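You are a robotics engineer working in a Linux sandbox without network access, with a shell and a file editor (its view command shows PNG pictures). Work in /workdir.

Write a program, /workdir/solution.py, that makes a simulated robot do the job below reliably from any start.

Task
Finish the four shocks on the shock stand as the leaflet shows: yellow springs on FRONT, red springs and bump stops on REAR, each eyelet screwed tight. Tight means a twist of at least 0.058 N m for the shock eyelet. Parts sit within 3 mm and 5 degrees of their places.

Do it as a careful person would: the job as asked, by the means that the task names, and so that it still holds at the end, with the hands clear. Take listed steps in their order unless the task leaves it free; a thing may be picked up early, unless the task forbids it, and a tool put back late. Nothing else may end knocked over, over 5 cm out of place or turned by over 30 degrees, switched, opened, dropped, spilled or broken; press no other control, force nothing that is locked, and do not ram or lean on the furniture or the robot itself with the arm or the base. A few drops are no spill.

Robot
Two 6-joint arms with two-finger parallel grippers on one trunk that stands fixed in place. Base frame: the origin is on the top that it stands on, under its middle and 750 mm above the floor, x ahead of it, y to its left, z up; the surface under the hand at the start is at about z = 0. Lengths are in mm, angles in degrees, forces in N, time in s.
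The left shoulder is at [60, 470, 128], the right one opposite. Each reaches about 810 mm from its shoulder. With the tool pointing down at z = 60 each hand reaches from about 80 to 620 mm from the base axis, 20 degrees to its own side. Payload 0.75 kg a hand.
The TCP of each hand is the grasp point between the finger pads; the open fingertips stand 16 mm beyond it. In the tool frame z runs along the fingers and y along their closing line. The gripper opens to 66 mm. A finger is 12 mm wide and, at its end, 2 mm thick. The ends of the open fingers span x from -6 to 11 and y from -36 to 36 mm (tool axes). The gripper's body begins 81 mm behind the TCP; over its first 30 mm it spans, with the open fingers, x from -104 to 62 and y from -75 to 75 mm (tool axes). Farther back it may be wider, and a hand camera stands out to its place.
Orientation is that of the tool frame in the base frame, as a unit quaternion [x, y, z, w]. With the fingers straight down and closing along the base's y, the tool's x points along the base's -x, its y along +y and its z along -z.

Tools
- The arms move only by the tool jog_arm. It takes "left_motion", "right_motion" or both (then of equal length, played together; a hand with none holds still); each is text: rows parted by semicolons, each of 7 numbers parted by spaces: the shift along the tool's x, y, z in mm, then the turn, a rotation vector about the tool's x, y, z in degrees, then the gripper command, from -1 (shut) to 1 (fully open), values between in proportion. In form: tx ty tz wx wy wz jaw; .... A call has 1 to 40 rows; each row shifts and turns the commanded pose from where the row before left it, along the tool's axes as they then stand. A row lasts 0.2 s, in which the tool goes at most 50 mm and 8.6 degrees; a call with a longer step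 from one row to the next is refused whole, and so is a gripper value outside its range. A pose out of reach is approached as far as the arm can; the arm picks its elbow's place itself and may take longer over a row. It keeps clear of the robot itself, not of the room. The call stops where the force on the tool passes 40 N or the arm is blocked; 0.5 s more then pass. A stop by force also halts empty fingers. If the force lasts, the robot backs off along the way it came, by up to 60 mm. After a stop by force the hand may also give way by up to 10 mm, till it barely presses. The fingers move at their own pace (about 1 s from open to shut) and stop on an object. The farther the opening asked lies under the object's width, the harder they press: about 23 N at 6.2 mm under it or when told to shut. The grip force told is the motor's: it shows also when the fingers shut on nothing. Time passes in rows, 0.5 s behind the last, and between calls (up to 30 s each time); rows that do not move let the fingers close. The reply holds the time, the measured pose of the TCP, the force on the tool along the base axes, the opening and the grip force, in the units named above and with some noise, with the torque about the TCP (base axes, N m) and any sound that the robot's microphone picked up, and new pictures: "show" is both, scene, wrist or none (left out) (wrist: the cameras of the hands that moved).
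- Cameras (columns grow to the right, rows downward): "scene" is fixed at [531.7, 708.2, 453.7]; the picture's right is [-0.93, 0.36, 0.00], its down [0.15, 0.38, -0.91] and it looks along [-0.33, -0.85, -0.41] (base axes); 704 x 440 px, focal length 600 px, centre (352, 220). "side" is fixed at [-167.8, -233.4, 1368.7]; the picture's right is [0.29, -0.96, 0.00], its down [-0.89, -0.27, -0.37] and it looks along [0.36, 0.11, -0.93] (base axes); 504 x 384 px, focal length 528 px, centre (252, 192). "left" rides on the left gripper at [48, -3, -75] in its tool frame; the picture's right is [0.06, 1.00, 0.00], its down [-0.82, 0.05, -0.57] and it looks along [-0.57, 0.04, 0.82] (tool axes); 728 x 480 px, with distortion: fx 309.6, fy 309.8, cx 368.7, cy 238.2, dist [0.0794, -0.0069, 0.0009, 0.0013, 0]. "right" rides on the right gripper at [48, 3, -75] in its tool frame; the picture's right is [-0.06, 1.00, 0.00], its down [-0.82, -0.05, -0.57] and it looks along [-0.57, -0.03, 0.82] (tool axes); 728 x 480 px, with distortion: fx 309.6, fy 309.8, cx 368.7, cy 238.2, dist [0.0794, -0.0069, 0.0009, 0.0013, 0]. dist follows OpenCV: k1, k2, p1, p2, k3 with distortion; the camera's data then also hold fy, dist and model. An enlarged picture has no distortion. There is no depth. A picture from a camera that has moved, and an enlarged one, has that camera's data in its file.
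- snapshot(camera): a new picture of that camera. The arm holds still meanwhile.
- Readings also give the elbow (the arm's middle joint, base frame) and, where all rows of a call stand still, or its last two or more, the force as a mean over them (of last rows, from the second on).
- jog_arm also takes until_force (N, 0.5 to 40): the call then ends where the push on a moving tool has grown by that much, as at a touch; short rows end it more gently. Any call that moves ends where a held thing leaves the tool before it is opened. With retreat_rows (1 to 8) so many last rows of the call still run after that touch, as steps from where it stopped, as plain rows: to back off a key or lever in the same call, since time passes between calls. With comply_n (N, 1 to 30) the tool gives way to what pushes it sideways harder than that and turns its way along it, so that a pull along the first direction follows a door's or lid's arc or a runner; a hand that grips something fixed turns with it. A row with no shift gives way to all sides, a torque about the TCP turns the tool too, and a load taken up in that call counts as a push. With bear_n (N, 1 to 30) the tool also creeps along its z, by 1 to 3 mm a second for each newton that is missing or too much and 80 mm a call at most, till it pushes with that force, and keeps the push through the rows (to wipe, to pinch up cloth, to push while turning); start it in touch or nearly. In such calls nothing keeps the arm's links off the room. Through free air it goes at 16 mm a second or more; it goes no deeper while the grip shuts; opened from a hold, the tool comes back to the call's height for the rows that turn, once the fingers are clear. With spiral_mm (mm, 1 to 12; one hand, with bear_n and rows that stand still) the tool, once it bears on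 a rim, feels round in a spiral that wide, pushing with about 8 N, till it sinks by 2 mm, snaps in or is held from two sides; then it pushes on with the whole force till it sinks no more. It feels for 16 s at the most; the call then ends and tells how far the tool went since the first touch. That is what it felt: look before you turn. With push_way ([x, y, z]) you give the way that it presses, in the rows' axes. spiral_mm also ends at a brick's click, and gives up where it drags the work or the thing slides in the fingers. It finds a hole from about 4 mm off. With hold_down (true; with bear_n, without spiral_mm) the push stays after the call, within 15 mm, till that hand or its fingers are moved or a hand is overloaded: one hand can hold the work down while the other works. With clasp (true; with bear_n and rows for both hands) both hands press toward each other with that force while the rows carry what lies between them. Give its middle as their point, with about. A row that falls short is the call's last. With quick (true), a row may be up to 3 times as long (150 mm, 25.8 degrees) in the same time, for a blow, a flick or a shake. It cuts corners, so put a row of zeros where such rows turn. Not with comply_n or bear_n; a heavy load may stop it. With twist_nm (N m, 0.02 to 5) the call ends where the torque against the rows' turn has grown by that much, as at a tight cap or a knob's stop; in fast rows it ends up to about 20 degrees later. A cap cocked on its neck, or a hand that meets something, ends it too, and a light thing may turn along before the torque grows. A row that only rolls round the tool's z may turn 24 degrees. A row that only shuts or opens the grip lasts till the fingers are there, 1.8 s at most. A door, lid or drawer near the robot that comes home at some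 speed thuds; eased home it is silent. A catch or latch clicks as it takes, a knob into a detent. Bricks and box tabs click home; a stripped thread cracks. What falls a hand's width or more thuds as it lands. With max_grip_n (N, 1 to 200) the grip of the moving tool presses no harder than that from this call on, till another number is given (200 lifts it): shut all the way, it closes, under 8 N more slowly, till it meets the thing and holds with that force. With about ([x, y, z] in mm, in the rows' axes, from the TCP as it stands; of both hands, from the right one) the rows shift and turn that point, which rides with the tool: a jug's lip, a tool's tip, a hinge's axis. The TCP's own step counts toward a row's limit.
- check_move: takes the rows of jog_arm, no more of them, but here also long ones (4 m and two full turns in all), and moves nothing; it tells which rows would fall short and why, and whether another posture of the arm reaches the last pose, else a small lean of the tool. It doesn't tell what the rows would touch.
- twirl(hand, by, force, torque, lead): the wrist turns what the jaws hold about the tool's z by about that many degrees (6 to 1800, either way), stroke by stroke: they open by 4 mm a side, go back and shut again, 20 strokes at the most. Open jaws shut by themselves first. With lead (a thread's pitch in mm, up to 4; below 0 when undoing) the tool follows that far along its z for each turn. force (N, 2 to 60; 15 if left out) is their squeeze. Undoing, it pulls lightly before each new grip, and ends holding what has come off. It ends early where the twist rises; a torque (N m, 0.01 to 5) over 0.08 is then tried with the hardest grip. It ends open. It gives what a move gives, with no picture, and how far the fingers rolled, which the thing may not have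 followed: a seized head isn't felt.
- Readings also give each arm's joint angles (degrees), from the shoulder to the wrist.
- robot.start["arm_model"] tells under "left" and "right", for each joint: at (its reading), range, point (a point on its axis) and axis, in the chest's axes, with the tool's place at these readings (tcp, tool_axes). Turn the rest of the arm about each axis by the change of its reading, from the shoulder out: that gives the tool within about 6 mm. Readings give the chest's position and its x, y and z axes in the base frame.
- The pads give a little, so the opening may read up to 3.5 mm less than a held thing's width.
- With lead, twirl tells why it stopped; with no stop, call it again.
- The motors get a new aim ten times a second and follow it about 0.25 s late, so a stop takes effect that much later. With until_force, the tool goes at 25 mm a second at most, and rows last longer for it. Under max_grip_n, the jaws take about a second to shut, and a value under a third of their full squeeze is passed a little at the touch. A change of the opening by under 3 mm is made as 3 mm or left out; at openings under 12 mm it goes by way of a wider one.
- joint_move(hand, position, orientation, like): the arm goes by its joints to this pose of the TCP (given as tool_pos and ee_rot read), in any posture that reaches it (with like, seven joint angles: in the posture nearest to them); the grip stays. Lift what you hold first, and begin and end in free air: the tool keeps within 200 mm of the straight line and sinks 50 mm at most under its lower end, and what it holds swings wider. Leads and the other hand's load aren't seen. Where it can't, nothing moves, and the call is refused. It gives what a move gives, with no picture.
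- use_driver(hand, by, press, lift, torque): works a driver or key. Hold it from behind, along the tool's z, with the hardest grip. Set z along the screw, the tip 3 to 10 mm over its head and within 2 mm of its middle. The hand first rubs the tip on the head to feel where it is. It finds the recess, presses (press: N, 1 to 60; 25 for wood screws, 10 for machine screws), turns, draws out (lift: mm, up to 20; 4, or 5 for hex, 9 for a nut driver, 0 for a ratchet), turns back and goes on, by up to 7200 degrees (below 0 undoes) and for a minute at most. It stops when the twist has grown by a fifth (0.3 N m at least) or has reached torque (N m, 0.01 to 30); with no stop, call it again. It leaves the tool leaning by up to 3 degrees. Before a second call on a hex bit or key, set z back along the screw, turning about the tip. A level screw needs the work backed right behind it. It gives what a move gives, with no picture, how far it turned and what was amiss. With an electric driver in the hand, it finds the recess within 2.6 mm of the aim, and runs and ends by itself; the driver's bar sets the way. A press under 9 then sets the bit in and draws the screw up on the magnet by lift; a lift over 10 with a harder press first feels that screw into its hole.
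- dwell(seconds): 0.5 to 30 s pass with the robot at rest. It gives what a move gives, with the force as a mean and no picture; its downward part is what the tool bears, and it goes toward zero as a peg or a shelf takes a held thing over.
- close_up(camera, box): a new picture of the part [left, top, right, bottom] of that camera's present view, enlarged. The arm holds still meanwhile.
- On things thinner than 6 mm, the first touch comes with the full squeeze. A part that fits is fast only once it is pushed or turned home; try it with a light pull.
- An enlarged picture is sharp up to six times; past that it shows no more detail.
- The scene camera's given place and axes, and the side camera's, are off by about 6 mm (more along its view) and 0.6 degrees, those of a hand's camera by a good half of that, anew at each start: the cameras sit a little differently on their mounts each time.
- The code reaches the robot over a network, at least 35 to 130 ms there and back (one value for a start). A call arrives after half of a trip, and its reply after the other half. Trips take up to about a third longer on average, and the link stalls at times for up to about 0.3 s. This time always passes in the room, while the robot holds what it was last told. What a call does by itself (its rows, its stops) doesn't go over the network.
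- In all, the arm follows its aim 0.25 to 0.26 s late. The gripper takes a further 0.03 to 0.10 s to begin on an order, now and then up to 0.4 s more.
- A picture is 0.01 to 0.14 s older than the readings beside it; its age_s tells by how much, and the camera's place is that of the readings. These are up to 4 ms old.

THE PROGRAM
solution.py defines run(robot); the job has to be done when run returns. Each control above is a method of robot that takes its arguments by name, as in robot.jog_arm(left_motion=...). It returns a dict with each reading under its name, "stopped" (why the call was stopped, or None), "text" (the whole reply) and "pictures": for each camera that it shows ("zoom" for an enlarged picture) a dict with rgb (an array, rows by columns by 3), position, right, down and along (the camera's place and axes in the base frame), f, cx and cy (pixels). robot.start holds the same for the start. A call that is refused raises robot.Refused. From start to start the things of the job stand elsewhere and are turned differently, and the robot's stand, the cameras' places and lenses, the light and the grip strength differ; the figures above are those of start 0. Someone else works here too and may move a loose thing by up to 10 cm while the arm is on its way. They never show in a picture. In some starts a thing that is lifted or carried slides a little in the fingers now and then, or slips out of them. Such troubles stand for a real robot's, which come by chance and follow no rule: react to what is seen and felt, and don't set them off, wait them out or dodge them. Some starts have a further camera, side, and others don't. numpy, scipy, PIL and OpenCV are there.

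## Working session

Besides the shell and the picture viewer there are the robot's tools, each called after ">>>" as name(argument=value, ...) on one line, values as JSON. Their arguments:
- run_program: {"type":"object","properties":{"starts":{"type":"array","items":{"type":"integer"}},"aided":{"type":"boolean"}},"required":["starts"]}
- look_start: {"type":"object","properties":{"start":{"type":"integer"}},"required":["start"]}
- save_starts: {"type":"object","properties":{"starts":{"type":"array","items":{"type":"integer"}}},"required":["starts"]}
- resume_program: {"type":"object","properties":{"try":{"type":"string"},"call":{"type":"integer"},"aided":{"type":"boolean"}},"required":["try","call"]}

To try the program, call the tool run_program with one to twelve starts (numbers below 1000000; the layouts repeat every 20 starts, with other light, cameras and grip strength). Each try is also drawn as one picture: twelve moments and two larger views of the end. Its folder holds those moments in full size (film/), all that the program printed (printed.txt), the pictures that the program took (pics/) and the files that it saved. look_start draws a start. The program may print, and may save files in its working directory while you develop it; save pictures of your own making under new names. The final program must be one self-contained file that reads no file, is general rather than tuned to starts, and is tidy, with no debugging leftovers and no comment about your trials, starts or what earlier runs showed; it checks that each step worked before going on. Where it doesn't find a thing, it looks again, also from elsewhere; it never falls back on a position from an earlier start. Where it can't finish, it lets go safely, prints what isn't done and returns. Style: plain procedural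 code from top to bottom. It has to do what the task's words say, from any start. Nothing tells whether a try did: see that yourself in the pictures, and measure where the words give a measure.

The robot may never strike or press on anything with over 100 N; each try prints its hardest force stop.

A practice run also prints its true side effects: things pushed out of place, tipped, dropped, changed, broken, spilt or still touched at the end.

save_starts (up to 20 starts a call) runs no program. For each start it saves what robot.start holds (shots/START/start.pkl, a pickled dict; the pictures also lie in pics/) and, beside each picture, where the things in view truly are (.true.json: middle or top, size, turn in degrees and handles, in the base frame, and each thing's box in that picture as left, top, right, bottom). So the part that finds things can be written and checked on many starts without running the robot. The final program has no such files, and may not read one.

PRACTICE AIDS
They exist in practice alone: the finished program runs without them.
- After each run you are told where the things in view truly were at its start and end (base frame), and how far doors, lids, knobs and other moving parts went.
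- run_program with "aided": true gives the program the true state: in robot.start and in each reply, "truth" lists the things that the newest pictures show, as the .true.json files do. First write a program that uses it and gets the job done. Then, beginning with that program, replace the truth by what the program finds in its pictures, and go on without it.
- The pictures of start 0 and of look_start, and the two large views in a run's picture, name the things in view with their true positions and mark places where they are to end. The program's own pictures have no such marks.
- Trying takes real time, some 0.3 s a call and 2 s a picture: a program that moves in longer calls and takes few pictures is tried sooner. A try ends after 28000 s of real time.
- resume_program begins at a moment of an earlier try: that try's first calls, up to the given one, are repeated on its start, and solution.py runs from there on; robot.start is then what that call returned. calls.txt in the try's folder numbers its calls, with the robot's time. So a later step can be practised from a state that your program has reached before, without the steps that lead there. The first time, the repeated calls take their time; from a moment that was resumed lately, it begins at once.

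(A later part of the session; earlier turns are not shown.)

```bash
cd /workdir && python3 dev/lint.py; python3 build.py final && python3 -m py_compile solution.py && wc -l solution.py && grep -nE "#D|note\(|keep\(|dump|checkpoint|traceback|pickle|open\(|truth|debug|DEBUG" solution.py; cat build.py
```

```text
unused top ['run']
2177 lines
2175 solution.py
import sys,glob,re
parts=sorted(glob.glob('/workdir/src/p*.py'))
s='\n\n'.join(open(p).read().rstrip('\n')+'\n' for p in parts)
open('/workdir/dev/sol.py','w').write(s)
if sys.argv[1:]==['final']:
    s=re.sub(r'\n{4,}','\n\n\n',''.join(l for l in s.splitlines(True) if not l.rstrip().endswith('#D')))
else:
    for t in sys.argv[1:]: s+='\n\n'+open('/workdir/dev/'+t+'.py').read()
if sys.argv[1:]: open('/workdir/solution.py','w').write(s)
```

```bash
cd /workdir && cp solution.py v/good_050.py && sed -n 1,480p solution.py
```

```text
"""Finishes the four shocks on the shock stand.

Lengths are in mm, angles in radians unless a name says otherwise, and poses are 4 x 4 matrices.
The world frame is that of the grid on the cutting mat, which lies close to the base frame.
"""
from itertools import product

import cv2
import numpy as np
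from scipy.ndimage import map_coordinates
from scipy.optimize import least_squares
from scipy.spatial.transform import Rotation

DEG = np.pi / 180
HANDS = ("left", "right")
SIDE = {"left": 1, "right": -1}
OTHER = {"left": "right", "right": "left"}
X, Y, Z = np.eye(3)
HALF_TURN = np.diag([1.0, -1.0, -1.0, 1.0])

STEPS = ("collar", "bump stop", "short spring", "long spring", "cup", "eyelet")
PARTS_OF = {"FRONT": ("collar", "short spring", "cup", "eyelet"),
            "REAR": ("collar", "bump stop", "long spring", "cup", "eyelet")}
MAT_Z = 16.0
STAND_Z = 34.0
ENGAGED = 3.0  # how far above its seat an eyelet sits before it is screwed down

ARM = {}
WORLD = {}


class Trouble(Exception):
    """A step cannot be carried out."""


# ---------------------------------------------------------------- geometry

def first(items):
    return items[0]


def rot(vector):
    return cv2.Rodrigues(np.asarray(vector, float))[0]


def rotvec(matrix):
    return Rotation.from_matrix(matrix).as_rotvec()


def pose(rotation, position):
    result = np.eye(4)
    result[:3, :3], result[:3, 3] = rotation, position
    return result


def shift(vector):
    return pose(np.eye(3), vector)


def lifted(frame, height):
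    return shift(Z * height) @ frame


def turn_about(point, vector):
    rotation = rot(vector)
    return pose(rotation, point - rotation @ point)


def inverse(frame):
    return pose(frame[:3, :3].T, -frame[:3, :3].T @ frame[:3, 3])


def apply(frame, points):
    return np.asarray(points) @ frame[:3, :3].T + frame[:3, 3]


def unit(vector):
    return vector / np.maximum(np.linalg.norm(vector, axis=-1, keepdims=True), 1e-9)


def wrap(angle, period=2 * np.pi):
    return (angle + period / 2) % period - period / 2


def align(start, end):
    """The shortest rotation that takes one direction to another."""
    axis = np.cross(start, end)
    if np.linalg.norm(axis) < 1e-9:
        return np.eye(3) if start @ end > 0 else rot(unit(np.cross(start, [0.6, 0.8, 0.1])) * np.pi)
    return rot(unit(axis) * np.arctan2(np.linalg.norm(axis), start @ end))


def downward(yaw, pitch=0.0):
    """A tool orientation with a level closing line. A positive pitch lifts the camera's side."""
    return rot(Z * yaw) @ np.diag([-1.0, 1.0, -1.0]) @ rot(Y * pitch)


def heading(frame):
    return np.arctan2(-frame[0, 1], frame[1, 1])


def tilt_of(frame):
    return np.arccos(np.clip(frame[2, 2], -1, 1))


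# ---------------------------------------------------------------- the arms

HAND_TO_TOOL = np.array([[0.0, 0, 1], [0, 1, 0], [-1, 0, 0]])
FRICTION = np.array([0.3, 0.5, 0.4, 0.15, 0.1, 0.3]) * DEG
STICKING = np.array([0.35, 0.3, 0.2, -1, -1, 0.4]) * DEG
SAG = np.array([0.0, 0.9, 0.55, 0.0, 0.15, 0.1]) * DEG
LOWEST_ANGLES = np.array([-74, -112, 13, -150, 15, -157]) * DEG
HIGHEST_ANGLES = np.array([74, 40, 132, 150, 122, 157]) * DEG
CALIBRATION_SPREAD = np.r_[[2.5 * DEG] * 6, [4.0] * 3, [0.4 * DEG] * 3, [6.0, 6.0, 3.0], [0.2 * DEG] * 3]
STEADY_BEND = 28 * DEG
LIFT, SPIN = np.eye(6)[[1, 5]]
FULL_GAP = 66.0
HELD_UP = 9.0  # a tool that stays so far above its aim rests on something


def set_up_arms(robot):
    start = robot.start
    for hand in HANDS:
        model = start["arm_model"][hand]
        points = np.array([model["point"][1], model["point"][3], model["point"][5], model["tcp"]])
        ARM[hand] = {"shoulder": points[0] + start["chest position"],
                     "links": np.linalg.norm(np.diff(points, axis=0), axis=1),
                     "errors": np.zeros(18), "foot": np.eye(4), "sightings": [], "residual": None,
                     "sag": SAG.copy(), "bias": np.zeros(6), "passes": 0, "in step": False,
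                     "opening": FULL_GAP, "held": None, "outlook": None}
    take_readings(start)
    for hand in HANDS:
        ARM[hand]["aim"] = ARM[hand]["read"]
        ARM[hand]["mount"] = inverse(ARM[hand]["read"]) @ camera_as_read(start["pictures"][hand])


def take_readings(reply):
    for hand in HANDS:
        if hand + "_tool_pos" in reply:
            rotation = Rotation.from_quat(reply[hand + "_ee_rot"]).as_matrix()
            ARM[hand].update(read=pose(rotation, reply[hand + "_tool_pos"]), gap=reply[hand + "_finger_gap"],
                             force=np.array(reply[hand + "_ft_force"]), twist=-rotation[:, 2] @ reply[hand + "_torque"])
    return reply


def camera_as_read(picture):
    axes = np.array([picture["right"], picture["down"], picture["along"]]).T
    return pose(Rotation.from_matrix(axes).as_matrix(), picture["position"])


def joints(hand, tool):
    """Pan, lift, elbow bend, forearm roll, wrist pitch and spin for a pose of the tool."""
    upper, fore, palm = ARM[hand]["links"]
    wrist = tool[:3, 3] - palm * tool[:3, 2] - ARM[hand]["shoulder"]
    pan = np.arctan2(wrist[1], wrist[0])
    bend = np.arccos(min((wrist @ wrist - upper ** 2 - fore ** 2) / (2 * upper * fore), 1.0))
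    lift = -np.arctan2(wrist[2], np.hypot(*wrist[:2])) - np.arctan2(fore * np.sin(bend), upper + fore * np.cos(bend))
    rest = (rot(Z * pan) @ rot(Y * (lift + bend))).T @ tool[:3, :3] @ HAND_TO_TOOL.T
    return np.array([pan, lift, bend, np.arctan2(rest[1, 0], -rest[2, 0]),
                     np.arctan2(np.hypot(*rest[0, 1:]), rest[0, 0]), np.arctan2(rest[0, 1], rest[0, 2])])


def linkage(hand, angles):
    """A point on each joint's axis, the axes, and the pose of the tool."""
    upper, fore, palm = ARM[hand]["links"]
    point, rotation, points, axes = ARM[hand]["shoulder"], np.eye(3), [], []
    for axis, angle, length in zip((Z, Y, Y, X, Y, X), angles, (0, upper, fore, 0, 0, palm)):
        points.append(point)
        axes.append(rotation @ axis)
        rotation = rotation @ rot(axis * angle)
        point = point + length * rotation[:, 0]
    return np.array(points), np.array(axes), pose(rotation @ HAND_TO_TOOL, point)


def arm_foot(hand, errors):
    return shift(errors[12:15]) @ turn_about(ARM[hand]["shoulder"], errors[15:18])


def camera_mount(hand, errors=None):
    errors = ARM[hand]["errors"] if errors is None else errors
    return ARM[hand]["mount"] @ pose(rot(errors[9:12]), errors[6:9])


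def with_residual(hand, tool, sign):
    """Near the last picture, adds or takes off what the arm's model could not explain in that picture."""
    if ARM[hand]["residual"] is None:
        return tool
    seen_at, move, turn = ARM[hand]["residual"]
    distance = np.linalg.norm(tool[:3, 3] - seen_at[:3, 3]) + 150 * np.linalg.norm(tool[:3, :3] - seen_at[:3, :3])
    weight = sign * np.exp(-(distance / 120) ** 2)
    return pose(rot(turn * weight) @ tool[:3, :3], tool[:3, 3] + move * weight)


def tool_at(hand, angles):
    """The true pose of the tool when the joints read these angles."""
    arm = ARM[hand]
    return with_residual(hand, arm["foot"] @ linkage(hand, angles + arm["errors"][:6])[2], 1)


def true_tool(hand):
    return tool_at(hand, joints(hand, ARM[hand]["read"]))


def angles_for(hand, tool):
    """What the joints read when the tool truly has this pose."""
    arm = ARM[hand]
    return joints(hand, inverse(arm["foot"]) @ with_residual(hand, tool, -1)) - arm["errors"][:6]


def reach_margin(hand, tool):
    """The angle that the joint nearest to its limit has left."""
    angles = angles_for(hand, tool)
    return min(np.min(angles - LOWEST_ANGLES), np.min(HIGHEST_ANGLES - angles))


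def leaned(hand, tool, pivot=None, bend=0.0, give=0.0):
    """The pose, leaned toward the shoulder about a point as far as reaching it requires.

    A nearly straight elbow is unsteady, so a bend may be asked for, less give times the lean that it costs.
    """
    pivot = tool[:3, 3] if pivot is None else pivot
    axis = unit(np.cross(pivot - ARM[hand]["shoulder"], Z))
    for lean in np.r_[np.arange(0, 6, 0.25), np.arange(6, 45)] * DEG:
        result = turn_about(pivot, axis * lean) @ tool
        angles = angles_for(hand, result)
        if angles[2] > max(LOWEST_ANGLES[2], bend - give * lean) and angles[4] < HIGHEST_ANGLES[4]:
            return result
    return tool


def raised(hand, goal, tip, rise):
    """The pose with the tip straight above its place in a goal, for which the elbow need not get much straighter."""
    above = lifted(goal, rise)
    return leaned(hand, above, apply(above, tip), min(angles_for(hand, goal)[2], STEADY_BEND) - 3 * DEG)


def calibrate(hand, read, camera, covariance):
    """Fits the offsets of joints, camera and foot to all places at which the camera has seen itself."""
    arm = ARM[hand]
    certainty = np.linalg.inv(2 * covariance + np.diag(np.r_[[0.2] * 3, [0.04 * DEG] * 3] ** 2))
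    arm["sightings"] = arm["sightings"][:9] + arm["sightings"][9:][-24:] + [(joints(hand, read), camera, certainty)]
    errors = arm["errors"]
    for _ in range(3 if len(arm["sightings"]) < 6 else 1):
        normal, pull = np.diag(CALIBRATION_SPREAD ** -2), -errors * CALIBRATION_SPREAD ** -2
        foot, bracket = arm_foot(hand, errors), camera_mount(hand, errors)
        for angles, seen, weight in arm["sightings"]:
            points, axes, tool = linkage(hand, angles + errors[:6])
            points, expected = apply(foot, points), foot @ tool @ bracket
            place, rotation, zero = expected[:3, 3], expected[:3, :3], np.zeros((3, 3))
            slope = np.block([[np.cross(axes, place - points).T, rotation, zero, np.eye(3),
                               np.cross(np.eye(3), place - points[0]).T],
                              [axes.T, zero, rotation, zero, np.eye(3)]])
            miss = np.r_[seen[:3, 3] - place, rotvec(seen[:3, :3] @ rotation.T)]
            if len(arm["sightings"]) > 6:
                weight = weight / np.sqrt(1 + miss @ weight @ miss / 12)
            normal += slope.T @ weight @ slope
            pull += slope.T @ weight @ miss
        errors = errors + np.linalg.solve(normal, pull)
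    arm.update(errors=errors, foot=arm_foot(hand, errors), residual=None)
    seen, expected = camera @ inverse(camera_mount(hand)), tool_at(hand, joints(hand, read))
    arm["residual"] = (seen, seen[:3, 3] - expected[:3, 3], rotvec(seen[:3, :3] @ expected[:3, :3].T))


def jog(hand, rows, rest=1, **options):
    """Plays rows of shifts and turns (in degrees) with the present opening, and then rows of rest."""
    arm = ARM[hand]
    jaw, gap = 2 * arm["opening"] / FULL_GAP - 1, arm["gap"]
    rows = [[*row, jaw] for row in list(rows) + [np.zeros(6)] * rest]
    for done in range(0, len(rows), 40):
        text = ";".join(" ".join("%.4f" % value for value in row) for row in rows[done:done + 40])
        try:
            reply = take_readings(WORLD["robot"].jog_arm(**{hand + "_motion": text}, **options))
            stop = reply["stopped"] or "out of reach" in reply["text"] and "the pose is out of reach"
        except WORLD["robot"].Refused as refusal:
            stop = str(refusal)
        if stop:
            arm.update({"aim": arm["read"], "in step": False})
            raise Trouble("the %s arm was stopped: %s" % (hand, stop))
    if arm["held"] is not None and arm["gap"] < gap - 3.5:
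        raise Trouble("the %s has slipped in the fingers" % arm["held"]["kind"])


def play(hand, path, rest=1, **options):
    """Sends the motors' aim through the given joint angles, one row each."""
    rows = []
    for angles in path:
        aim = linkage(hand, np.r_[angles[:2], max(angles[2], 4 * DEG), angles[3:]])[2]
        step = inverse(ARM[hand]["aim"]) @ aim
        turn = rotvec(step[:3, :3])
        count = int(max(np.linalg.norm(step[:3, 3]) / 48, np.linalg.norm(turn) / (8.4 * DEG))) + 1
        rows += [np.r_[rot(turn * i / count).T @ step[:3, 3], turn / DEG] / count for i in range(count)]
        ARM[hand]["aim"] = aim
    jog(hand, rows, rest, **options)


def set_opening(hand, opening, **options):
    ARM[hand]["opening"] = opening
    play(hand, [], **options)


def get_in_step(hand):
    """Gives the arm an aim that is exactly known. The hand has to be in free air."""
    aim = linkage(hand, joints(hand, ARM[hand]["read"]) - ARM[hand]["sag"])[2]
    try:
        take_readings(WORLD["robot"].joint_move(hand=hand, position=aim[:3, 3].tolist(),
                                                orientation=Rotation.from_matrix(aim[:3, :3]).as_quat().tolist()))
        ARM[hand].update({"aim": aim, "in step": True})
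    except WORLD["robot"].Refused as refusal:
        print("The %s arm goes on from its readings: %s" % (hand, refusal))


def follow(hand, legs, pace=36.0, rest=1):
    """Moves along legs, each a list of joint angles, at up to pace mm a row and easing at their ends."""
    arm = ARM[hand]
    last, path = joints(hand, arm["aim"]), []
    for leg in legs:
        corners = np.array([last] + [angles - arm["sag"] for angles in leg])
        tools = np.array([linkage(hand, angles)[2] for angles in corners])
        lengths = np.maximum(np.linalg.norm(np.diff(tools[:, :3, 3], axis=0), axis=1) / pace,
                             np.linalg.norm(np.diff(tools[:, :3, :3], axis=0), axis=(1, 2)) / (11 * DEG))
        way = np.r_[0, np.cumsum(lengths + 1e-6)]
        count = int(1.4 * way[-1]) + 1
        shares = np.arange(1, count + 1) / count
        eased = (shares - 0.4 * np.sin(2 * np.pi * shares) / (2 * np.pi)) * way[-1]
        path += list(np.array([np.interp(eased, way, joint) for joint in corners.T]).T)
        last = corners[-1]
    play(hand, path, rest)
    arm.update(bias=np.zeros(6), passes=0)


def offset_from(hand, goal, tip):
    """How far a point that rides with the tool is from where a pose puts it."""
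    return apply(true_tool(hand), tip) - apply(goal, tip)


def hover(hand, goal, tip, tolerance, passes=8):
    """Comes down on a pose in free air, with a run-up in every joint so that friction leaves the same lag each time.

    This is repeated until the tip is near enough, and teaches how the arm lags there. Returns whether it is.
    """
    arm = ARM[hand]
    angles = angles_for(hand, goal)
    way = angles - angles_for(hand, raised(hand, goal, tip, 10))
    way[1] = max(way[1], 0.5 * DEG)
    signs = np.where(np.abs(way) > 0.3 * DEG, np.sign(way), 1)
    extra = signs * np.maximum(1.3 * DEG - way * signs, 0)
    for count in range(passes):
        end = angles - arm["sag"] - arm["bias"] + FRICTION * signs
        play(hand, [end - way - extra * share for share in (1, 1, 0.6)]
             + [end - (way + 0.4 * extra) * share for share in (0.8, 0.55, 0.3, 0.1, 0)])
        offset = offset_from(hand, goal, tip)
        if offset[2] > HELD_UP:
            break
        arm["bias"] = arm["bias"] + (joints(hand, arm["read"]) - angles) / (arm["passes"] + 1.3)
        arm["passes"] = min(arm["passes"] + 1, 2)
        if np.hypot(*offset[:2]) < tolerance * (1 + 0.12 * count) and -2.5 < offset[2] < 4:
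            return True
    return False


def nudge(hand, goal, tip, free=True):
    """A short straight move. Joints that would hardly turn stay stuck, and the others make up for them."""
    arm = ARM[hand]
    now = joints(hand, arm["read"])
    points, axes, tool = linkage(hand, now)
    slope = np.r_[np.cross(axes, apply(tool, tip) - points).T, axes.T * 60] * np.c_[[1, 1, 0.6, 1, 1, 1]]
    wanted = angles_for(hand, goal) - now
    moving = np.abs(wanted) > STICKING
    change = np.zeros(6)
    change[moving] = np.linalg.lstsq(slope[:, moving], slope @ wanted, rcond=None)[0]
    start = now - arm["sag"] - arm["bias"] + FRICTION * np.clip(change / (0.1 * DEG), -1, 1)
    count = int(np.linalg.norm(offset_from(hand, goal, tip)) / 4) + 2
    play(hand, [start + change * (i + 1) / count for i in range(count)])
    if free:
        arm["bias"] = arm["bias"] + 0.3 * (np.abs(change) > 0.15 * DEG) * (joints(hand, arm["read"]) - now - change)
    return offset_from(hand, goal, tip)


def slide(hand, goal, tip, free=True):
    """Goes straight up or down to a pose, unless it is held up. Returns how far from it the tip ends."""
    height = offset_from(hand, goal, tip)[2]
    for rise in np.linspace(height, 0, int(abs(height) / 16) + 2)[1:]:
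        if nudge(hand, raised(hand, goal, tip, rise), tip, free)[2] * np.sign(height) > 6:
            break
    return offset_from(hand, goal, tip)


def shoulder_turn(hand, goal, tip):
    """The turn of the shoulder's lift alone that brings the tip to its height in a pose."""
    points, axes, tool = linkage(hand, joints(hand, ARM[hand]["read"]))
    return -offset_from(hand, goal, tip)[2] / np.cross(axes[1], apply(tool, tip) - points[1])[2]


def sink(hand, goal, tip, wiggles=np.zeros((5, 6))):
    """Lowers the tool to a pose's height by the shoulder alone, which keeps it from straying.

    The wiggles, one set of joint angles for each row, are laid over that move.
    """
    arm, turn = ARM[hand], shoulder_turn(hand, goal, tip)
    start = joints(hand, arm["read"]) - arm["sag"] - arm["bias"] + LIFT * FRICTION * np.sign(turn)
    play(hand, [start + LIFT * turn * (i + 1) / len(wiggles) + wiggle for i, wiggle in enumerate(wiggles)])
    return offset_from(hand, goal, tip)


def stirring(hand, goal, tip):
    """Wiggles of the wrist that take the tip over its place in a pose and round it in small circles."""
    points, axes, tool = linkage(hand, joints(hand, ARM[hand]["read"]))
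    slope = np.cross(axes, apply(tool, tip) - points)[3:5, :2]
    phases = np.linspace(0, 4 * np.pi, 17)[1:]
    circles = 2.5 * np.sqrt(np.abs(np.sin(phases / 4)))[:, None] * np.c_[np.cos(phases), np.sin(phases)]
    return (circles - offset_from(hand, goal, tip)[:2]) @ np.linalg.inv(slope) @ np.eye(6)[3:5]


# ---------------------------------------------------------------- pictures, and the camera's place from the mat's grid

def project(view, points, camera=None):
    camera = view["camera"] if camera is None else camera
    local = (points - camera[:3, 3]) @ camera[:3, :3]
    depth = np.maximum(local[..., 2], 1e-3)
    x, y = np.clip(local[..., 0] / depth, -2, 2), np.clip(local[..., 1] / depth, -2, 2)
    if "dist" in view:
        k1, k2, p1, p2, k3 = view["dist"]
        r = x * x + y * y
        gain = 1 + r * (k1 + r * (k2 + r * k3))
        x, y = x * gain + 2 * p1 * x * y + p2 * (r + 2 * x * x), y * gain + p1 * (r + 2 * y * y) + 2 * p2 * x * y
    return np.stack([view["f"] * x + view["cx"], view.get("fy", view["f"]) * y + view["cy"]], -1)


def in_picture(view, pixels, border=1):
    height, width = view["rgb"].shape[:2]
    return ((pixels[..., 0] > border) & (pixels[..., 0] < width - 1 - border)
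            & (pixels[..., 1] > border) & (pixels[..., 1] < height - 1 - border))


def sample(image, pixels):
    flat = pixels.astype(np.float32).reshape(len(pixels), -1, 2)
    values = cv2.remap(image, flat[..., 0], flat[..., 1], cv2.INTER_LINEAR, borderMode=cv2.BORDER_REPLICATE)
    return values.reshape(pixels.shape[:-1] + image.shape[2:])


def on_level(camera, directions, height):
    directions = directions @ camera[:3, :3].T
    depth = (height - camera[2, 3]) / np.minimum(directions[:, 2], -1e-3)
    return camera[:3, 3] + directions * depth[:, None], depth


def top_view(view, image, camera, xs, ys, height=MAT_Z):
    points = np.stack(np.broadcast_arrays(xs[:, None], ys[None, :], height), -1).astype(np.float32)
    pixels = project(view, points, camera.astype(np.float32))
    return sample(image, pixels), in_picture(view, pixels)


def peak(values):
    return np.clip(0.5 * (values[0] - values[2]) / np.minimum(values[0] - 2 * values[1] + values[2], -1e-9), -1, 1)


def grid_waves(fine, valid):
    """For patches of a top view that show the grid: their middles and the grid's two wave vectors."""
    size, bins = 56, np.arange(-36, 37) / 256
    transform = np.exp(-2j * np.pi * np.outer(bins, np.arange(size))) * np.hanning(size)
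    along, across = np.meshgrid(bins, bins, indexing="ij")
    sector = (along > 0.075) & (along < 0.13) & (np.abs(across) < 0.3 * along)
    band = np.abs(np.hypot(along, across) - 0.1) < 0.04
    middles, waves = [], []
    for i in range(0, len(fine) - size, 24):
        for j in range(0, len(fine) - size, 24):
            if valid[i:i + size, j:j + size].mean() < 0.8:
                continue
            spectrum = np.abs(transform @ fine[i:i + size, j:j + size] @ transform.T)
            found = []
            for power in (spectrum, spectrum.T):
                a, b = np.unravel_index(np.argmax(power * sector), power.shape)
                if power[a, b] >= max(4 * np.median(power[band]), power[a - 1:a + 2, b - 1:b + 2].max()):
                    found.append([bins[a] + peak(power[a - 1:a + 2, b]) / 256,
                                  bins[b] + peak(power[a, b - 1:b + 2]) / 256])
            if len(found) == 2:
                middles.append([i + 27.5, j + 27.5])
                waves.append([found[0], found[1][::-1]])
    return np.array(middles), np.array(waves)
```

```bash
cd /workdir && sed -n 481,930p solution.py
```

```text
def rough_grid_fit(view, grey, camera):
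    """Finds the camera's attitude and height from the grid's look, and its place within one cell."""
    xs, ys = camera[0, 3] + np.arange(-320, 320.0), camera[1, 3] + np.arange(-320, 320.0)

    def fine_detail():
        image, valid = top_view(view, grey, camera, xs, ys)
        return np.clip(image - cv2.GaussianBlur(image, (0, 0), 3), -0.04, 0.04) * valid, valid

    for _ in range(2):
        middles, waves = grid_waves(*fine_detail())
        if len(middles) < 4:
            return None
        offsets = np.c_[middles - 320, np.full(len(middles), MAT_Z - camera[2, 3])]

        def misfit(change):
            def moved(points):
                tipped = points @ rot(change[:3]).T
                return tipped[:, :2] / tipped[:, 2:] * points[:, 2:] * (1 + change[3])
            slopes = np.stack([moved(offsets + axis) - moved(offsets) for axis in (X, Y)], 2)
            return np.r_[(slopes - 10 * waves).ravel(), 0.02 * change]

        change = np.zeros(4)
        for scale in (0.02, 0.007):
            change = least_squares(misfit, change, loss="cauchy", f_scale=scale).x
        good = np.abs(misfit(change)[:-4].reshape(-1, 4)).max(1) < 0.04
        if good.sum() < 3:
            return None
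        directions = offsets[good] @ camera[:3, :3]
        camera = pose(rot(change[:3]) @ camera[:3, :3], camera[:3, 3] + Z * (camera[2, 3] - MAT_Z) * change[3])
    patches = on_level(camera, directions, MAT_Z)[0]
    middle = patches[np.argmin(np.linalg.norm(patches - patches.mean(0), axis=1))]
    weight = sum(np.outer(np.exp(-(xs - x) ** 2 / 400), np.exp(-(ys - y) ** 2 / 400))
                 * np.exp(-((x - middle[0]) ** 2 + (y - middle[1]) ** 2) / 2e4) for x, y, _ in patches)
    fine = fine_detail()[0] * weight
    phases = np.angle([fine.sum(1) @ np.exp(0.2j * np.pi * xs), fine.sum(0) @ np.exp(0.2j * np.pi * ys)])
    return shift(np.r_[-phases / (0.2 * np.pi), 0]) @ camera


def grid_line_points(view, grey, camera):
    """The brightest line across each side of each cell: ray, axis, strength and cell."""
    half = int(np.clip((camera[2, 3] - MAT_Z) * 1.6, 200, 330) // 10)
    corner = np.round(camera[:2, 3] / 10) * 10 - half * 10
    steps = np.arange(40 * half + 20) * 0.5 - 5
    image, valid = top_view(view, grey, camera, corner[0] + steps, corner[1] + steps)
    found = []
    for axis, (values, seen) in enumerate(((image, valid), (image.T, valid.T))):
        values = values[:, 10:-10].reshape(len(steps), 2 * half, 20)[:, :, 3:18].mean(2)
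        values = cv2.GaussianBlur(values, (1, 0), sigmaX=0.01, sigmaY=1.4)
        seen = seen[:, 10:-10].reshape(2 * half + 1, 20, 2 * half, 20).all((1, 3))
        ridge = 2 * values - np.roll(values, 2, 0) - np.roll(values, -2, 0)
        ridge, values = (a.reshape(2 * half + 1, 20, 2 * half).transpose(0, 2, 1) for a in (ridge, values))
        best = ridge[..., 2:19].argmax(2) + 2
        around = [np.take_along_axis(ridge, (best + k)[..., None], 2)[..., 0] for k in (-1, 0, 1)]
        strength = around[1]
        good = (seen & (strength > 0.004) & (strength < 0.25) & (np.ptp(values, axis=2) < 0.04 + 3 * strength)
                & (np.abs(values[..., -1] - values[..., 0]) < 0.06 + strength))
        line, cell = np.nonzero(good)
        rows = np.zeros((len(line), 7))
        rows[:, axis] = corner[axis] + line * 10 + ((best + peak(around))[good] - 10) * 0.5
        rows[:, 1 - axis] = corner[1 - axis] + cell * 10 + 5
        rows[:, 2], rows[:, 3], rows[:, 4] = MAT_Z, axis, strength[good]
        rows[:, 5 + axis], rows[:, 6 - axis] = line, cell
        found.append(rows)
    found = np.vstack(found)
    local = apply(inverse(camera), found[:, :3])
    return local / local[:, 2:], found[:, 3].astype(int), found[:, 4], found[:, 5:].astype(int)


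def fine_grid_fit(view, grey, camera, trust):
    """Moves the camera until the lines seen lie on the grid. trust is how far off it may be, in mm."""
    start = camera
    prior = np.diag(np.r_[[trust] * 3, [trust / 250] * 3] ** -2)
    for scales in ((1.5, 1, 0.7), (0.7, 0.5, 0.35), (0.35, 0.3))[trust < 2:]:
        directions, axis, strength, cell = grid_line_points(view, grey, camera)
        if len(axis) < 60:
            return None
        each = np.arange(len(axis))
        for scale in scales:
            points, depth = on_level(camera, directions, MAT_Z)
            offsets = points - camera[:3, 3]
            miss = wrap(points[each, axis], 10)
            slope = np.eye(3)[axis]
            slope[:, 2] = -offsets[each, axis] / offsets[:, 2]
            pixel = np.maximum(np.linalg.norm(slope, axis=1) * depth / view["f"], 0.4)
            hit = (1 + (miss / (scale * np.maximum(1, pixel))) ** 2) ** -2 * (pixel < 2.2)
            hits = np.zeros((2, *cell.max(0) + 2), np.float32)
            hits[axis, cell[:, 0], cell[:, 1]] = hit
            support = np.sqrt(np.abs(cv2.blur(hits[0], (3, 3)) * cv2.blur(hits[1], (3, 3))))[cell[:, 0], cell[:, 1]]
            weight = hit * (support / (0.3 * pixel)) ** 2
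            slope = np.c_[slope, np.cross(offsets, slope)]
            drift = np.r_[camera[:3, 3] - start[:3, 3], rotvec(camera[:3, :3] @ start[:3, :3].T)]
            normal = slope.T * weight @ slope + prior
            change = -np.linalg.solve(normal, slope.T * weight @ miss + prior @ drift)
            camera = pose(rot(change[3:]) @ camera[:3, :3], camera[:3, 3] + change[:3])
    good = (hit > 0.3) & (support > 0.45)
    if good.sum() < 40:
        return None
    return {"camera": camera, "points": points[good], "axis": axis[good], "strength": strength[good],
            "covariance": np.linalg.inv(normal)}


def bold_phase(fit):
    """Where the bold lines lie within their period of 50 mm, along x and y."""
    phases = []
    for axis in (0, 1):
        mine = fit["axis"] == axis
        number = np.round(fit["points"][mine, axis] / 10).astype(int) % 5
        phases.append(10.0 * np.argmax([np.median(fit["strength"][mine][number == k]) if (number == k).sum() > 3
                                        else 0 for k in range(5)]))
    return np.array(phases)


def first_grid_fit(view, grey, expected):
    """A fit for an arm that is not yet calibrated. The bold lines tell which cell is which."""
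    rough = rough_grid_fit(view, grey, expected)
    fit = None if rough is None else fine_grid_fit(view, grey, rough, 20.0)
    if fit is None or len(fit["points"]) < 200:
        return None
    moved = fit["camera"][:2, 3] - expected[:2, 3]
    bold = WORLD.setdefault("bold", bold_phase(fit) - np.round(moved / 10) * 10)
    move = np.r_[wrap(moved + bold - bold_phase(fit), 50) - moved, 0]
    return dict(fit, camera=shift(move) @ fit["camera"], points=fit["points"] + move)


def locate(view):
    """Gives a view its camera's true pose, from the grid where it shows, which also calibrates the arm."""
    hand, read = view["hand"], view["read"]
    expected, count = tool_at(hand, joints(hand, read)) @ camera_mount(hand), len(ARM[hand]["sightings"])
    grey = np.log(view["rgb"].astype(np.float32).mean(2) + 25)
    fit = first_grid_fit(view, grey, expected) if count < 6 else fine_grid_fit(view, grey, expected, 1.0)
    if fit is None and count >= 3:
        fit = fine_grid_fit(view, grey, expected, 2.5)
    if fit is None:
        view.update(camera=expected, mat=np.zeros((0, 3)))
    else:
        view.update(camera=fit["camera"], mat=fit["points"])
        calibrate(hand, read, fit["camera"], fit["covariance"])
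    return view


def as_view(picture, hand):
    return dict(picture, cx=picture["cx"] - 0.5, cy=picture["cy"] - 0.5, hand=hand, read=ARM[hand]["read"],
                gap=ARM[hand]["gap"])


def look(hand):
    return locate(as_view(WORLD["robot"].snapshot(camera=hand)["pictures"][hand], hand))


def tool_in(view):
    return view["camera"] @ inverse(camera_mount(view["hand"]))


def enlarge(view, centre, size):
    """An enlarged picture of a ball of space, taken while the arm still stands where it took the view."""
    u, v = project(view, np.asarray(centre, float))
    half = np.clip(0.55 * size * view["f"] / np.linalg.norm(centre - view["camera"][:3, 3]), 40, 230)
    height, width = view["rgb"].shape[:2]
    u, v = np.clip(u, 1.5 * half, width - 1.5 * half), np.clip(v, half, height - half)
    box = [int(u - 1.5 * half), int(v - half), int(u + 1.5 * half), int(v + half)]
    zoom = as_view(WORLD["robot"].close_up(camera=view["hand"], box=box)["pictures"]["zoom"], view["hand"])
    return dict(zoom, camera=view["camera"] @ inverse(camera_as_read(view)) @ camera_as_read(zoom))


def look_across(hand, centre, size):
    """An enlarged picture of a hand's work, from the camera of the other hand, which is parked."""
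    other = OTHER[hand]
    ARM[other]["outlook"] = ARM[other]["outlook"] or look(other)
    return dict(enlarge(ARM[other]["outlook"], centre, size), watched=[(true_tool(hand), ARM[hand]["gap"])])


def look_twice(hand, centre, size):
    """Enlarged pictures of a place from a hand's own camera and from across the board."""
    return [enlarge(look(hand), centre, size), look_across(hand, centre, size)]


def behind_fingers(view, points):
    hidden = np.zeros(points.shape[:-1], bool)
    for tool, gap in [(tool_in(view), view["gap"])] + view.get("watched", []):
        eye, ends = apply(inverse(tool), view["camera"][:3, 3]), apply(inverse(tool), points)
        for side in (-1, 1):
            normals = np.array([[0, 0, 1], [0, -side, 0], [0, side, 0.21], [1, 0, 0.23], [-1, 0, 0.29]])
            limits = np.array([17, 1 - gap / 2, 6.5 + gap / 2, 12.5, 8.5])
            rates = (ends - eye) @ normals.T
            shares = (limits - normals @ eye) / np.where(rates == 0, 1e-9, rates)
            hidden |= np.where(rates < 0, shares, 0).max(-1) < np.where(rates >= 0, shares, 1).min(-1)
    return hidden


# ---------------------------------------------------------------- obstacles and ways round them

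PAD = np.array([2.5, 0.0, 16.0])
TRAVEL_HEIGHT = 108.0


def hand_points(opening):
    """Points on the skin of the fingers and of the gripper's body, in the tool's frame."""
    points = []
    for back in (0, 3, 6, 9, 12, 16, 20, 24, 28, 33, 38, 44, 50, 57, 64, 71, 78, 86):
        for across in (-1, 0, 1):
            for out in (0, 2 + 0.21 * back):
                points += [[PAD[0] + across * (5.3 + 0.26 * back), side * (opening / 2 + out), PAD[2] - back]
                           for side in (-1, 1)]
    for left, right, half, low, high in ((-38, 28, 75, -78, -125), (28, 62, 10, -75, -97), (-112, -40, 32, -90, -142)):
        xs, ys = (np.linspace(a, b, int((b - a) / 8) + 2) for a, b in ((left, right), (-half, half)))
        points += [[x, y, low] for x in xs for y in ys]
        points += [[x, y, z] for x in (left, right) for y in ys[::3] for z in ((low + high) / 2, high)]
    points += [[40 * np.cos(angle), 40 * np.sin(angle), z] for angle in np.arange(8) * np.pi / 4 for z in (-160, -215)]
    return np.array(points)


def part_points(part):
    """Points round a part, in the frame in which its pose is given."""
    shape = SHAPES[part["kind"]]
    angles = np.arange(12) * np.pi / 6
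    ring = np.c_[np.cos(angles), np.sin(angles), np.zeros(12)] * shape["radius"]
    levels = np.linspace(-0.5, 0.5, int(shape["height"] / 15) + 2) * shape["height"]
    return apply(part["pose"], np.vstack([ring + Z * level for level in levels]))


def carried_points(hand):
    arm = ARM[hand]
    if arm["held"] is None:
        return hand_points(arm["opening"])
    return np.vstack([hand_points(arm["gap"]), part_points(arm["held"])])


def obstacles(leave_out=()):
    """Upright cylinders (x, y, radius, top) round the loose things and the shocks."""
    rows = [[0.0, 0.0, 50.0, 900.0]] + [[*ARM[hand]["shoulder"][:2], 110.0, 170.0] for hand in HANDS]
    rows += WORLD["lumps"]
    for part in WORLD["parts"]:
        if not any(part is other for other in leave_out):
            points = part_points(part)
            radius = np.linalg.norm(points[:, :2] - part["pose"][:2, 3], axis=1).max()
            rows.append([*part["pose"][:2, 3], radius, points[:, 2].max()])
    for shock in WORLD["shocks"]:
        if not any(shock is other for other in leave_out):
            rows += [[*shock["foot"][:2], radius, top] for radius, top in shock_outline(shock)]
    return np.array(rows)


def beyond_box(points, box):
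    """How far points lie outside a box (lower and upper corner) as seen from above; negative inside."""
    outside = np.maximum(box[0] - points[..., :2], points[..., :2] - box[1])
    return np.linalg.norm(np.maximum(outside, 0), axis=-1) + np.minimum(outside.max(-1), 0)


def apart(beside, above):
    return np.hypot(np.maximum(beside, 0), np.maximum(above, 0)) + np.minimum(np.maximum(beside, above), 0)


def clearance(points, cylinders):
    """The distance from each point to the nearest thing that stands on the table or the board."""
    low, high = points[:, :2].min(0), points[:, :2].max(0)
    near = cylinders[beyond_box(cylinders, (low, high)) < cylinders[:, 2] + 30]
    result = np.full(len(points), 30.0)
    if len(near):
        beside = np.linalg.norm(points[:, None, :2] - near[:, :2], axis=2) - near[:, 2]
        result = np.minimum(result, apart(beside, points[:, 2:] - near[:, 3]).min(1))
    return np.minimum(result, apart(beyond_box(points, WORLD["stand"]), points[:, 2] - STAND_Z))


def headroom(points):
    """The distance from each point to the table or the board."""
    return np.minimum(points[:, 2], apart(beyond_box(points, WORLD["board"]), points[:, 2] - MAT_Z))


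def into_leaflet(points):
    """How deep each point lies in the leaflet, which leans back; negative outside."""
    foot, right, left = WORLD["leaflet"]
    x, y, z = np.moveaxis(points, -1, 0)
    return np.minimum(x - foot - 0.55 * z, np.minimum(y - right, left - y) + 10)


def outreach(points):
    """How deep points go into the space round the leaflet, or that of what stands beside the board."""
    aside = np.maximum(points[:, 1] - WORLD["board"][1][1], WORLD["board"][0][1] - points[:, 1]) - 70
    return max(0.0, 2 * (into_leaflet(points).max() + 10), np.minimum(aside, 125 - points[:, 2]).max())


def column(hand, tool, height):
    """The joint angles along the vertical from a pose up to a height above it."""
    return [angles_for(hand, leaned(hand, lifted(tool, rise)) if rise else tool)
            for rise in np.linspace(0, height, int(height / 12) + 2)]


def plan_travel(hand, goal):
    """Legs straight up, across by the joints, and straight down, which keep clear of everything."""
    start, points, cylinders = true_tool(hand), carried_points(hand), obstacles()
    lowest = [apply(tool, points)[:, 2].min() for tool in (start, goal)]
    best = None
    for level in TRAVEL_HEIGHT + np.array([8, 40, 60, 75, 90, 110, 135]):
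        up, down = (column(hand, tool, max(level - low, 0)) for tool, low in zip((start, goal), lowest))
        across = np.linspace(up[-1], down[-1], int(np.abs(up[-1] - down[-1]) @ [14, 14, 10, 6, 6, 3]) + 2)
        clouds = [apply(tool_at(hand, angles), points) for angles in across]
        room = min(min(clearance(cloud, cylinders).min(), cloud[:, 2].min() - TRAVEL_HEIGHT + 20) for cloud in clouds)
        room -= max(outreach(cloud) for cloud in clouds) / 5
        if best is None or room > best[0] + 1:
            best = room, [leg for leg in (up, across, down[::-1]) if np.ptp(leg, axis=0).max() > 1e-4]
        if room >= 15:
            break
    if best[0] < 2:
        raise Trouble("the %s hand has no free way" % hand)
    return best[1]


def travel(hand, goal, rest=1):
    if not ARM[hand]["in step"]:
        tool = true_tool(hand)
        lowest = apply(tool, carried_points(hand))[:, 2].min()
        if lowest < TRAVEL_HEIGHT + 70:
            follow(hand, [column(hand, tool, TRAVEL_HEIGHT + 70 - lowest)])
        get_in_step(hand)
    if WORLD["working"] not in (None, hand):
        park(WORLD["working"])
    WORLD["working"], ARM[hand]["outlook"] = hand, None
    follow(hand, plan_travel(hand, goal), rest=rest)


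def park(hand):
    """Takes a hand out of the way, to where its camera looks along the board."""
    travel(hand, pose(downward(-SIDE[hand] * 98 * DEG, -18 * DEG), [415, SIDE[hand] * 345, 255]))
    ARM[hand]["opening"] = FULL_GAP if ARM[hand]["held"] is None else 0.0
    play(hand, [], 4)
    WORLD["working"] = None


def sight_pose(hand, point, yaw, pitch, distance):
    """The pose of the tool from which its camera has a point ahead, above the fingers."""
    camera = pose(downward(yaw, pitch), [0, 0, 0]) @ camera_mount(hand)
    return pose(downward(yaw, pitch), point - apply(camera, unit(np.array([0, -0.12, 1])) * distance))


def sight_choices(hand, point, slant, earlier, leave_out):
    """The poses from which a hand can look at a place, each with its cost."""
    now, points = joints(hand, ARM[hand]["read"]), carried_points(hand)
    cylinders, screens = obstacles(), obstacles(leave_out)
    choices = []
    for yaw in np.arange(18) * 20 * DEG:
        for pitch in 28 * DEG - slant + np.array([0, -10, 10]) * DEG:
            for distance in (190, 230, 270, 310, 360):
                tool = sight_pose(hand, point, yaw, pitch, distance)
                if reach_margin(hand, tool) < 3 * DEG:
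                    continue
                cloud = apply(tool, points)
                if cloud[:, 2].min() < TRAVEL_HEIGHT + 10 or clearance(cloud, cylinders).min() < 20:
                    continue
                way = unit((tool @ camera_mount(hand))[:3, 3] - point)
                sight = clearance(point + np.outer(np.arange(20, 160, 7), way), screens).min()
                turns = [np.arccos(min(way @ unit(view["camera"][:3, 3] - point), 1)) for view in earlier]
                cost = (np.abs(angles_for(hand, tool) - now) @ [1, 1, 1, 0.5, 0.5, 0.5] + distance / 150
                        + 3 * abs(np.arccos(way[2]) - slant) + outreach(cloud) / 10 + 0.3 * max(0, 14 - sight)
                        + 8 * sum(max(0, 45 * DEG - turn) for turn in turns))
                choices.append((cost, tool))
                break
    return choices


def look_at(hand, point, size, slant, earlier=(), leave_out=()):
    """An enlarged picture of a place, slanted so far from above and from another side than the earlier views.

    The other hand takes it if this one cannot.
    """
    for looking in (hand, OTHER[hand]):
        choices = sight_choices(looking, point, slant, earlier, leave_out)
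        if choices:
            travel(looking, min(choices, key=first)[1], rest=3)
            return enlarge(look(looking), point, size)
    raise Trouble("neither hand can look at that place")


# ---------------------------------------------------------------- the shapes of the parts

def turned(profile):
    """A solid of revolution from its outline (radius, height), which runs upward on the outside.

    Its curves are rows of point, tangent, thickness and length: the rims, and the axes of its cylinders.
    """
    profile, curves = np.array(profile, float), []
    for (radius, low), (next_radius, high) in zip(profile, np.roll(profile, -1, 0)):
        count = int(3.2 * radius) + 8
        for angle in np.arange(count) * 2 * np.pi / count if radius else ():
            outward = np.array([np.cos(angle), np.sin(angle), 0])
            curves.append([*(outward * radius + Z * low), *np.cross(Z, outward), 0, 2 * np.pi * radius / count])
        if radius == next_radius and high > low + 1:
            count = int((high - low) / 2) + 1
            curves += [[0, 0, low + (i + 0.5) * (high - low) / count, *Z, side * radius, (high - low) / count]
                       for i in range(count) for side in (-1, 1)]
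    corner = np.array([-1, profile[:, 1].min() - 0.5])
    outline = np.round((np.where(profile == 0, [-1, 0], profile) - corner) * 20).astype(np.int32)
    section = cv2.fillPoly(np.zeros(outline.max(0)[::-1] + 10, np.uint8), [outline], 1)
    return {"curves": np.array(curves), "solids": [(np.eye(4), cv2.erode(section, np.ones((5, 5))), corner)]}


def coil(height, turns, radius=11.0, wire=0.74, closed=1.0):
    """A coil spring with closed ends."""
    along = np.linspace(0, turns, int(turns * 18))
    ends = np.array([wire, wire + 2 * wire * closed])
    heights = np.interp(along, [0, closed, turns - closed, turns], np.r_[ends, height - ends[::-1]]) - height / 2
    points = np.c_[radius * np.cos(2 * np.pi * along), radius * np.sin(2 * np.pi * along), heights]
    sides = wire * (-1) ** np.arange(len(along))
    return {"curves": np.c_[points, unit(np.gradient(points, axis=0)), sides, np.full(len(along), 2.0)], "solids": []}


def placed(shape, frame):
    curves = shape["curves"]
    return {"curves": np.c_[apply(frame, curves[:, :3]), curves[:, 3:6] @ frame[:3, :3].T, curves[:, 6:]],
            "solids": [(local @ inverse(frame), section, corner) for local, section, corner in shape["solids"]]}


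def joined(*pieces):
    return {"curves": np.vstack([piece["curves"] for piece in pieces]),
            "solids": [solid for piece in pieces for solid in piece["solids"]]}


def shock_shape(body, tip):
    """A bare shock whose body and shaft reach so high above the stand."""
    return turned([(0, 0), (12, 0), (12, 10.9), (9.45, 11.9), (9.45, body - 1.8), (7.8, body), (6.5, body),
                   (6.5, body + 4.8), (5.5, body + 6), (2, body + 6), (2, tip - 0.9), (1.1, tip), (0, tip)])


SHAPES = {
    "collar": dict(turned([(10.35, -4.5), (13.2, -4.5), (13.5, -4.2), (13.5, 4.2), (13.2, 4.5), (10.35, 4.5),
                           (9.8, 3.85), (9.8, -3.85)]), radius=13.5, height=9.0),
    "bump stop": dict(turned([(3.15, -6), (5.7, -6), (6.5, -5.2), (6.5, 5.2), (5.7, 6), (3.15, 6), (2.25, 5.1),
                              (2.25, -5.1)]), radius=6.5, height=12.0),
    "short spring": dict(coil(62, 9), radius=12.0, height=62.0),
    "long spring": dict(coil(76, 11), radius=12.0, height=76.0),
    "cup": dict(turned([(3.5, -6.1), (8.9, -6.1), (9.9, -5.2), (9.9, -2.6), (13, -2.6), (13, 6.1), (2.25, 6.1),
                        (2.25, -4.95)]), radius=13.0, height=12.2),
    "eyelet": dict(joined(turned([(3.1, -14.2), (5.5, -14.2), (5.5, -0.75), (3, 2.5), (0, 2.5), (0, -12)]),
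                          placed(turned([(1.5, -3.5), (4.35, -3.5), (7.5, -3.5), (7.5, 3.5), (4.35, 3.5), (1.5, 3.5)]),
                                 pose(rot(X * np.pi / 2), Z * 6.7))), radius=7.5, height=28.4),
    "FRONT": dict(shock_shape(52, 99.3), body=52.0, tip=99.3, spring="short spring"),
    "REAR": dict(shock_shape(62, 113.3), body=62.0, tip=113.3, spring="long spring")}


def seat_level(kind, shock):
    """The height of a part's underside when it is in its place on a shock."""
    shape = SHAPES[shock["kind"]]
    spring_top = 21 + SHAPES[shape["spring"]]["height"]
    return STAND_Z + {"collar": 12, "bump stop": shape["body"] + 6, shape["spring"]: 21, "cup": spring_top - 3.5,
                      "eyelet": spring_top + 8.7}[kind]


def tip_level(shock):
    return STAND_Z + SHAPES[shock["kind"]]["tip"]
```

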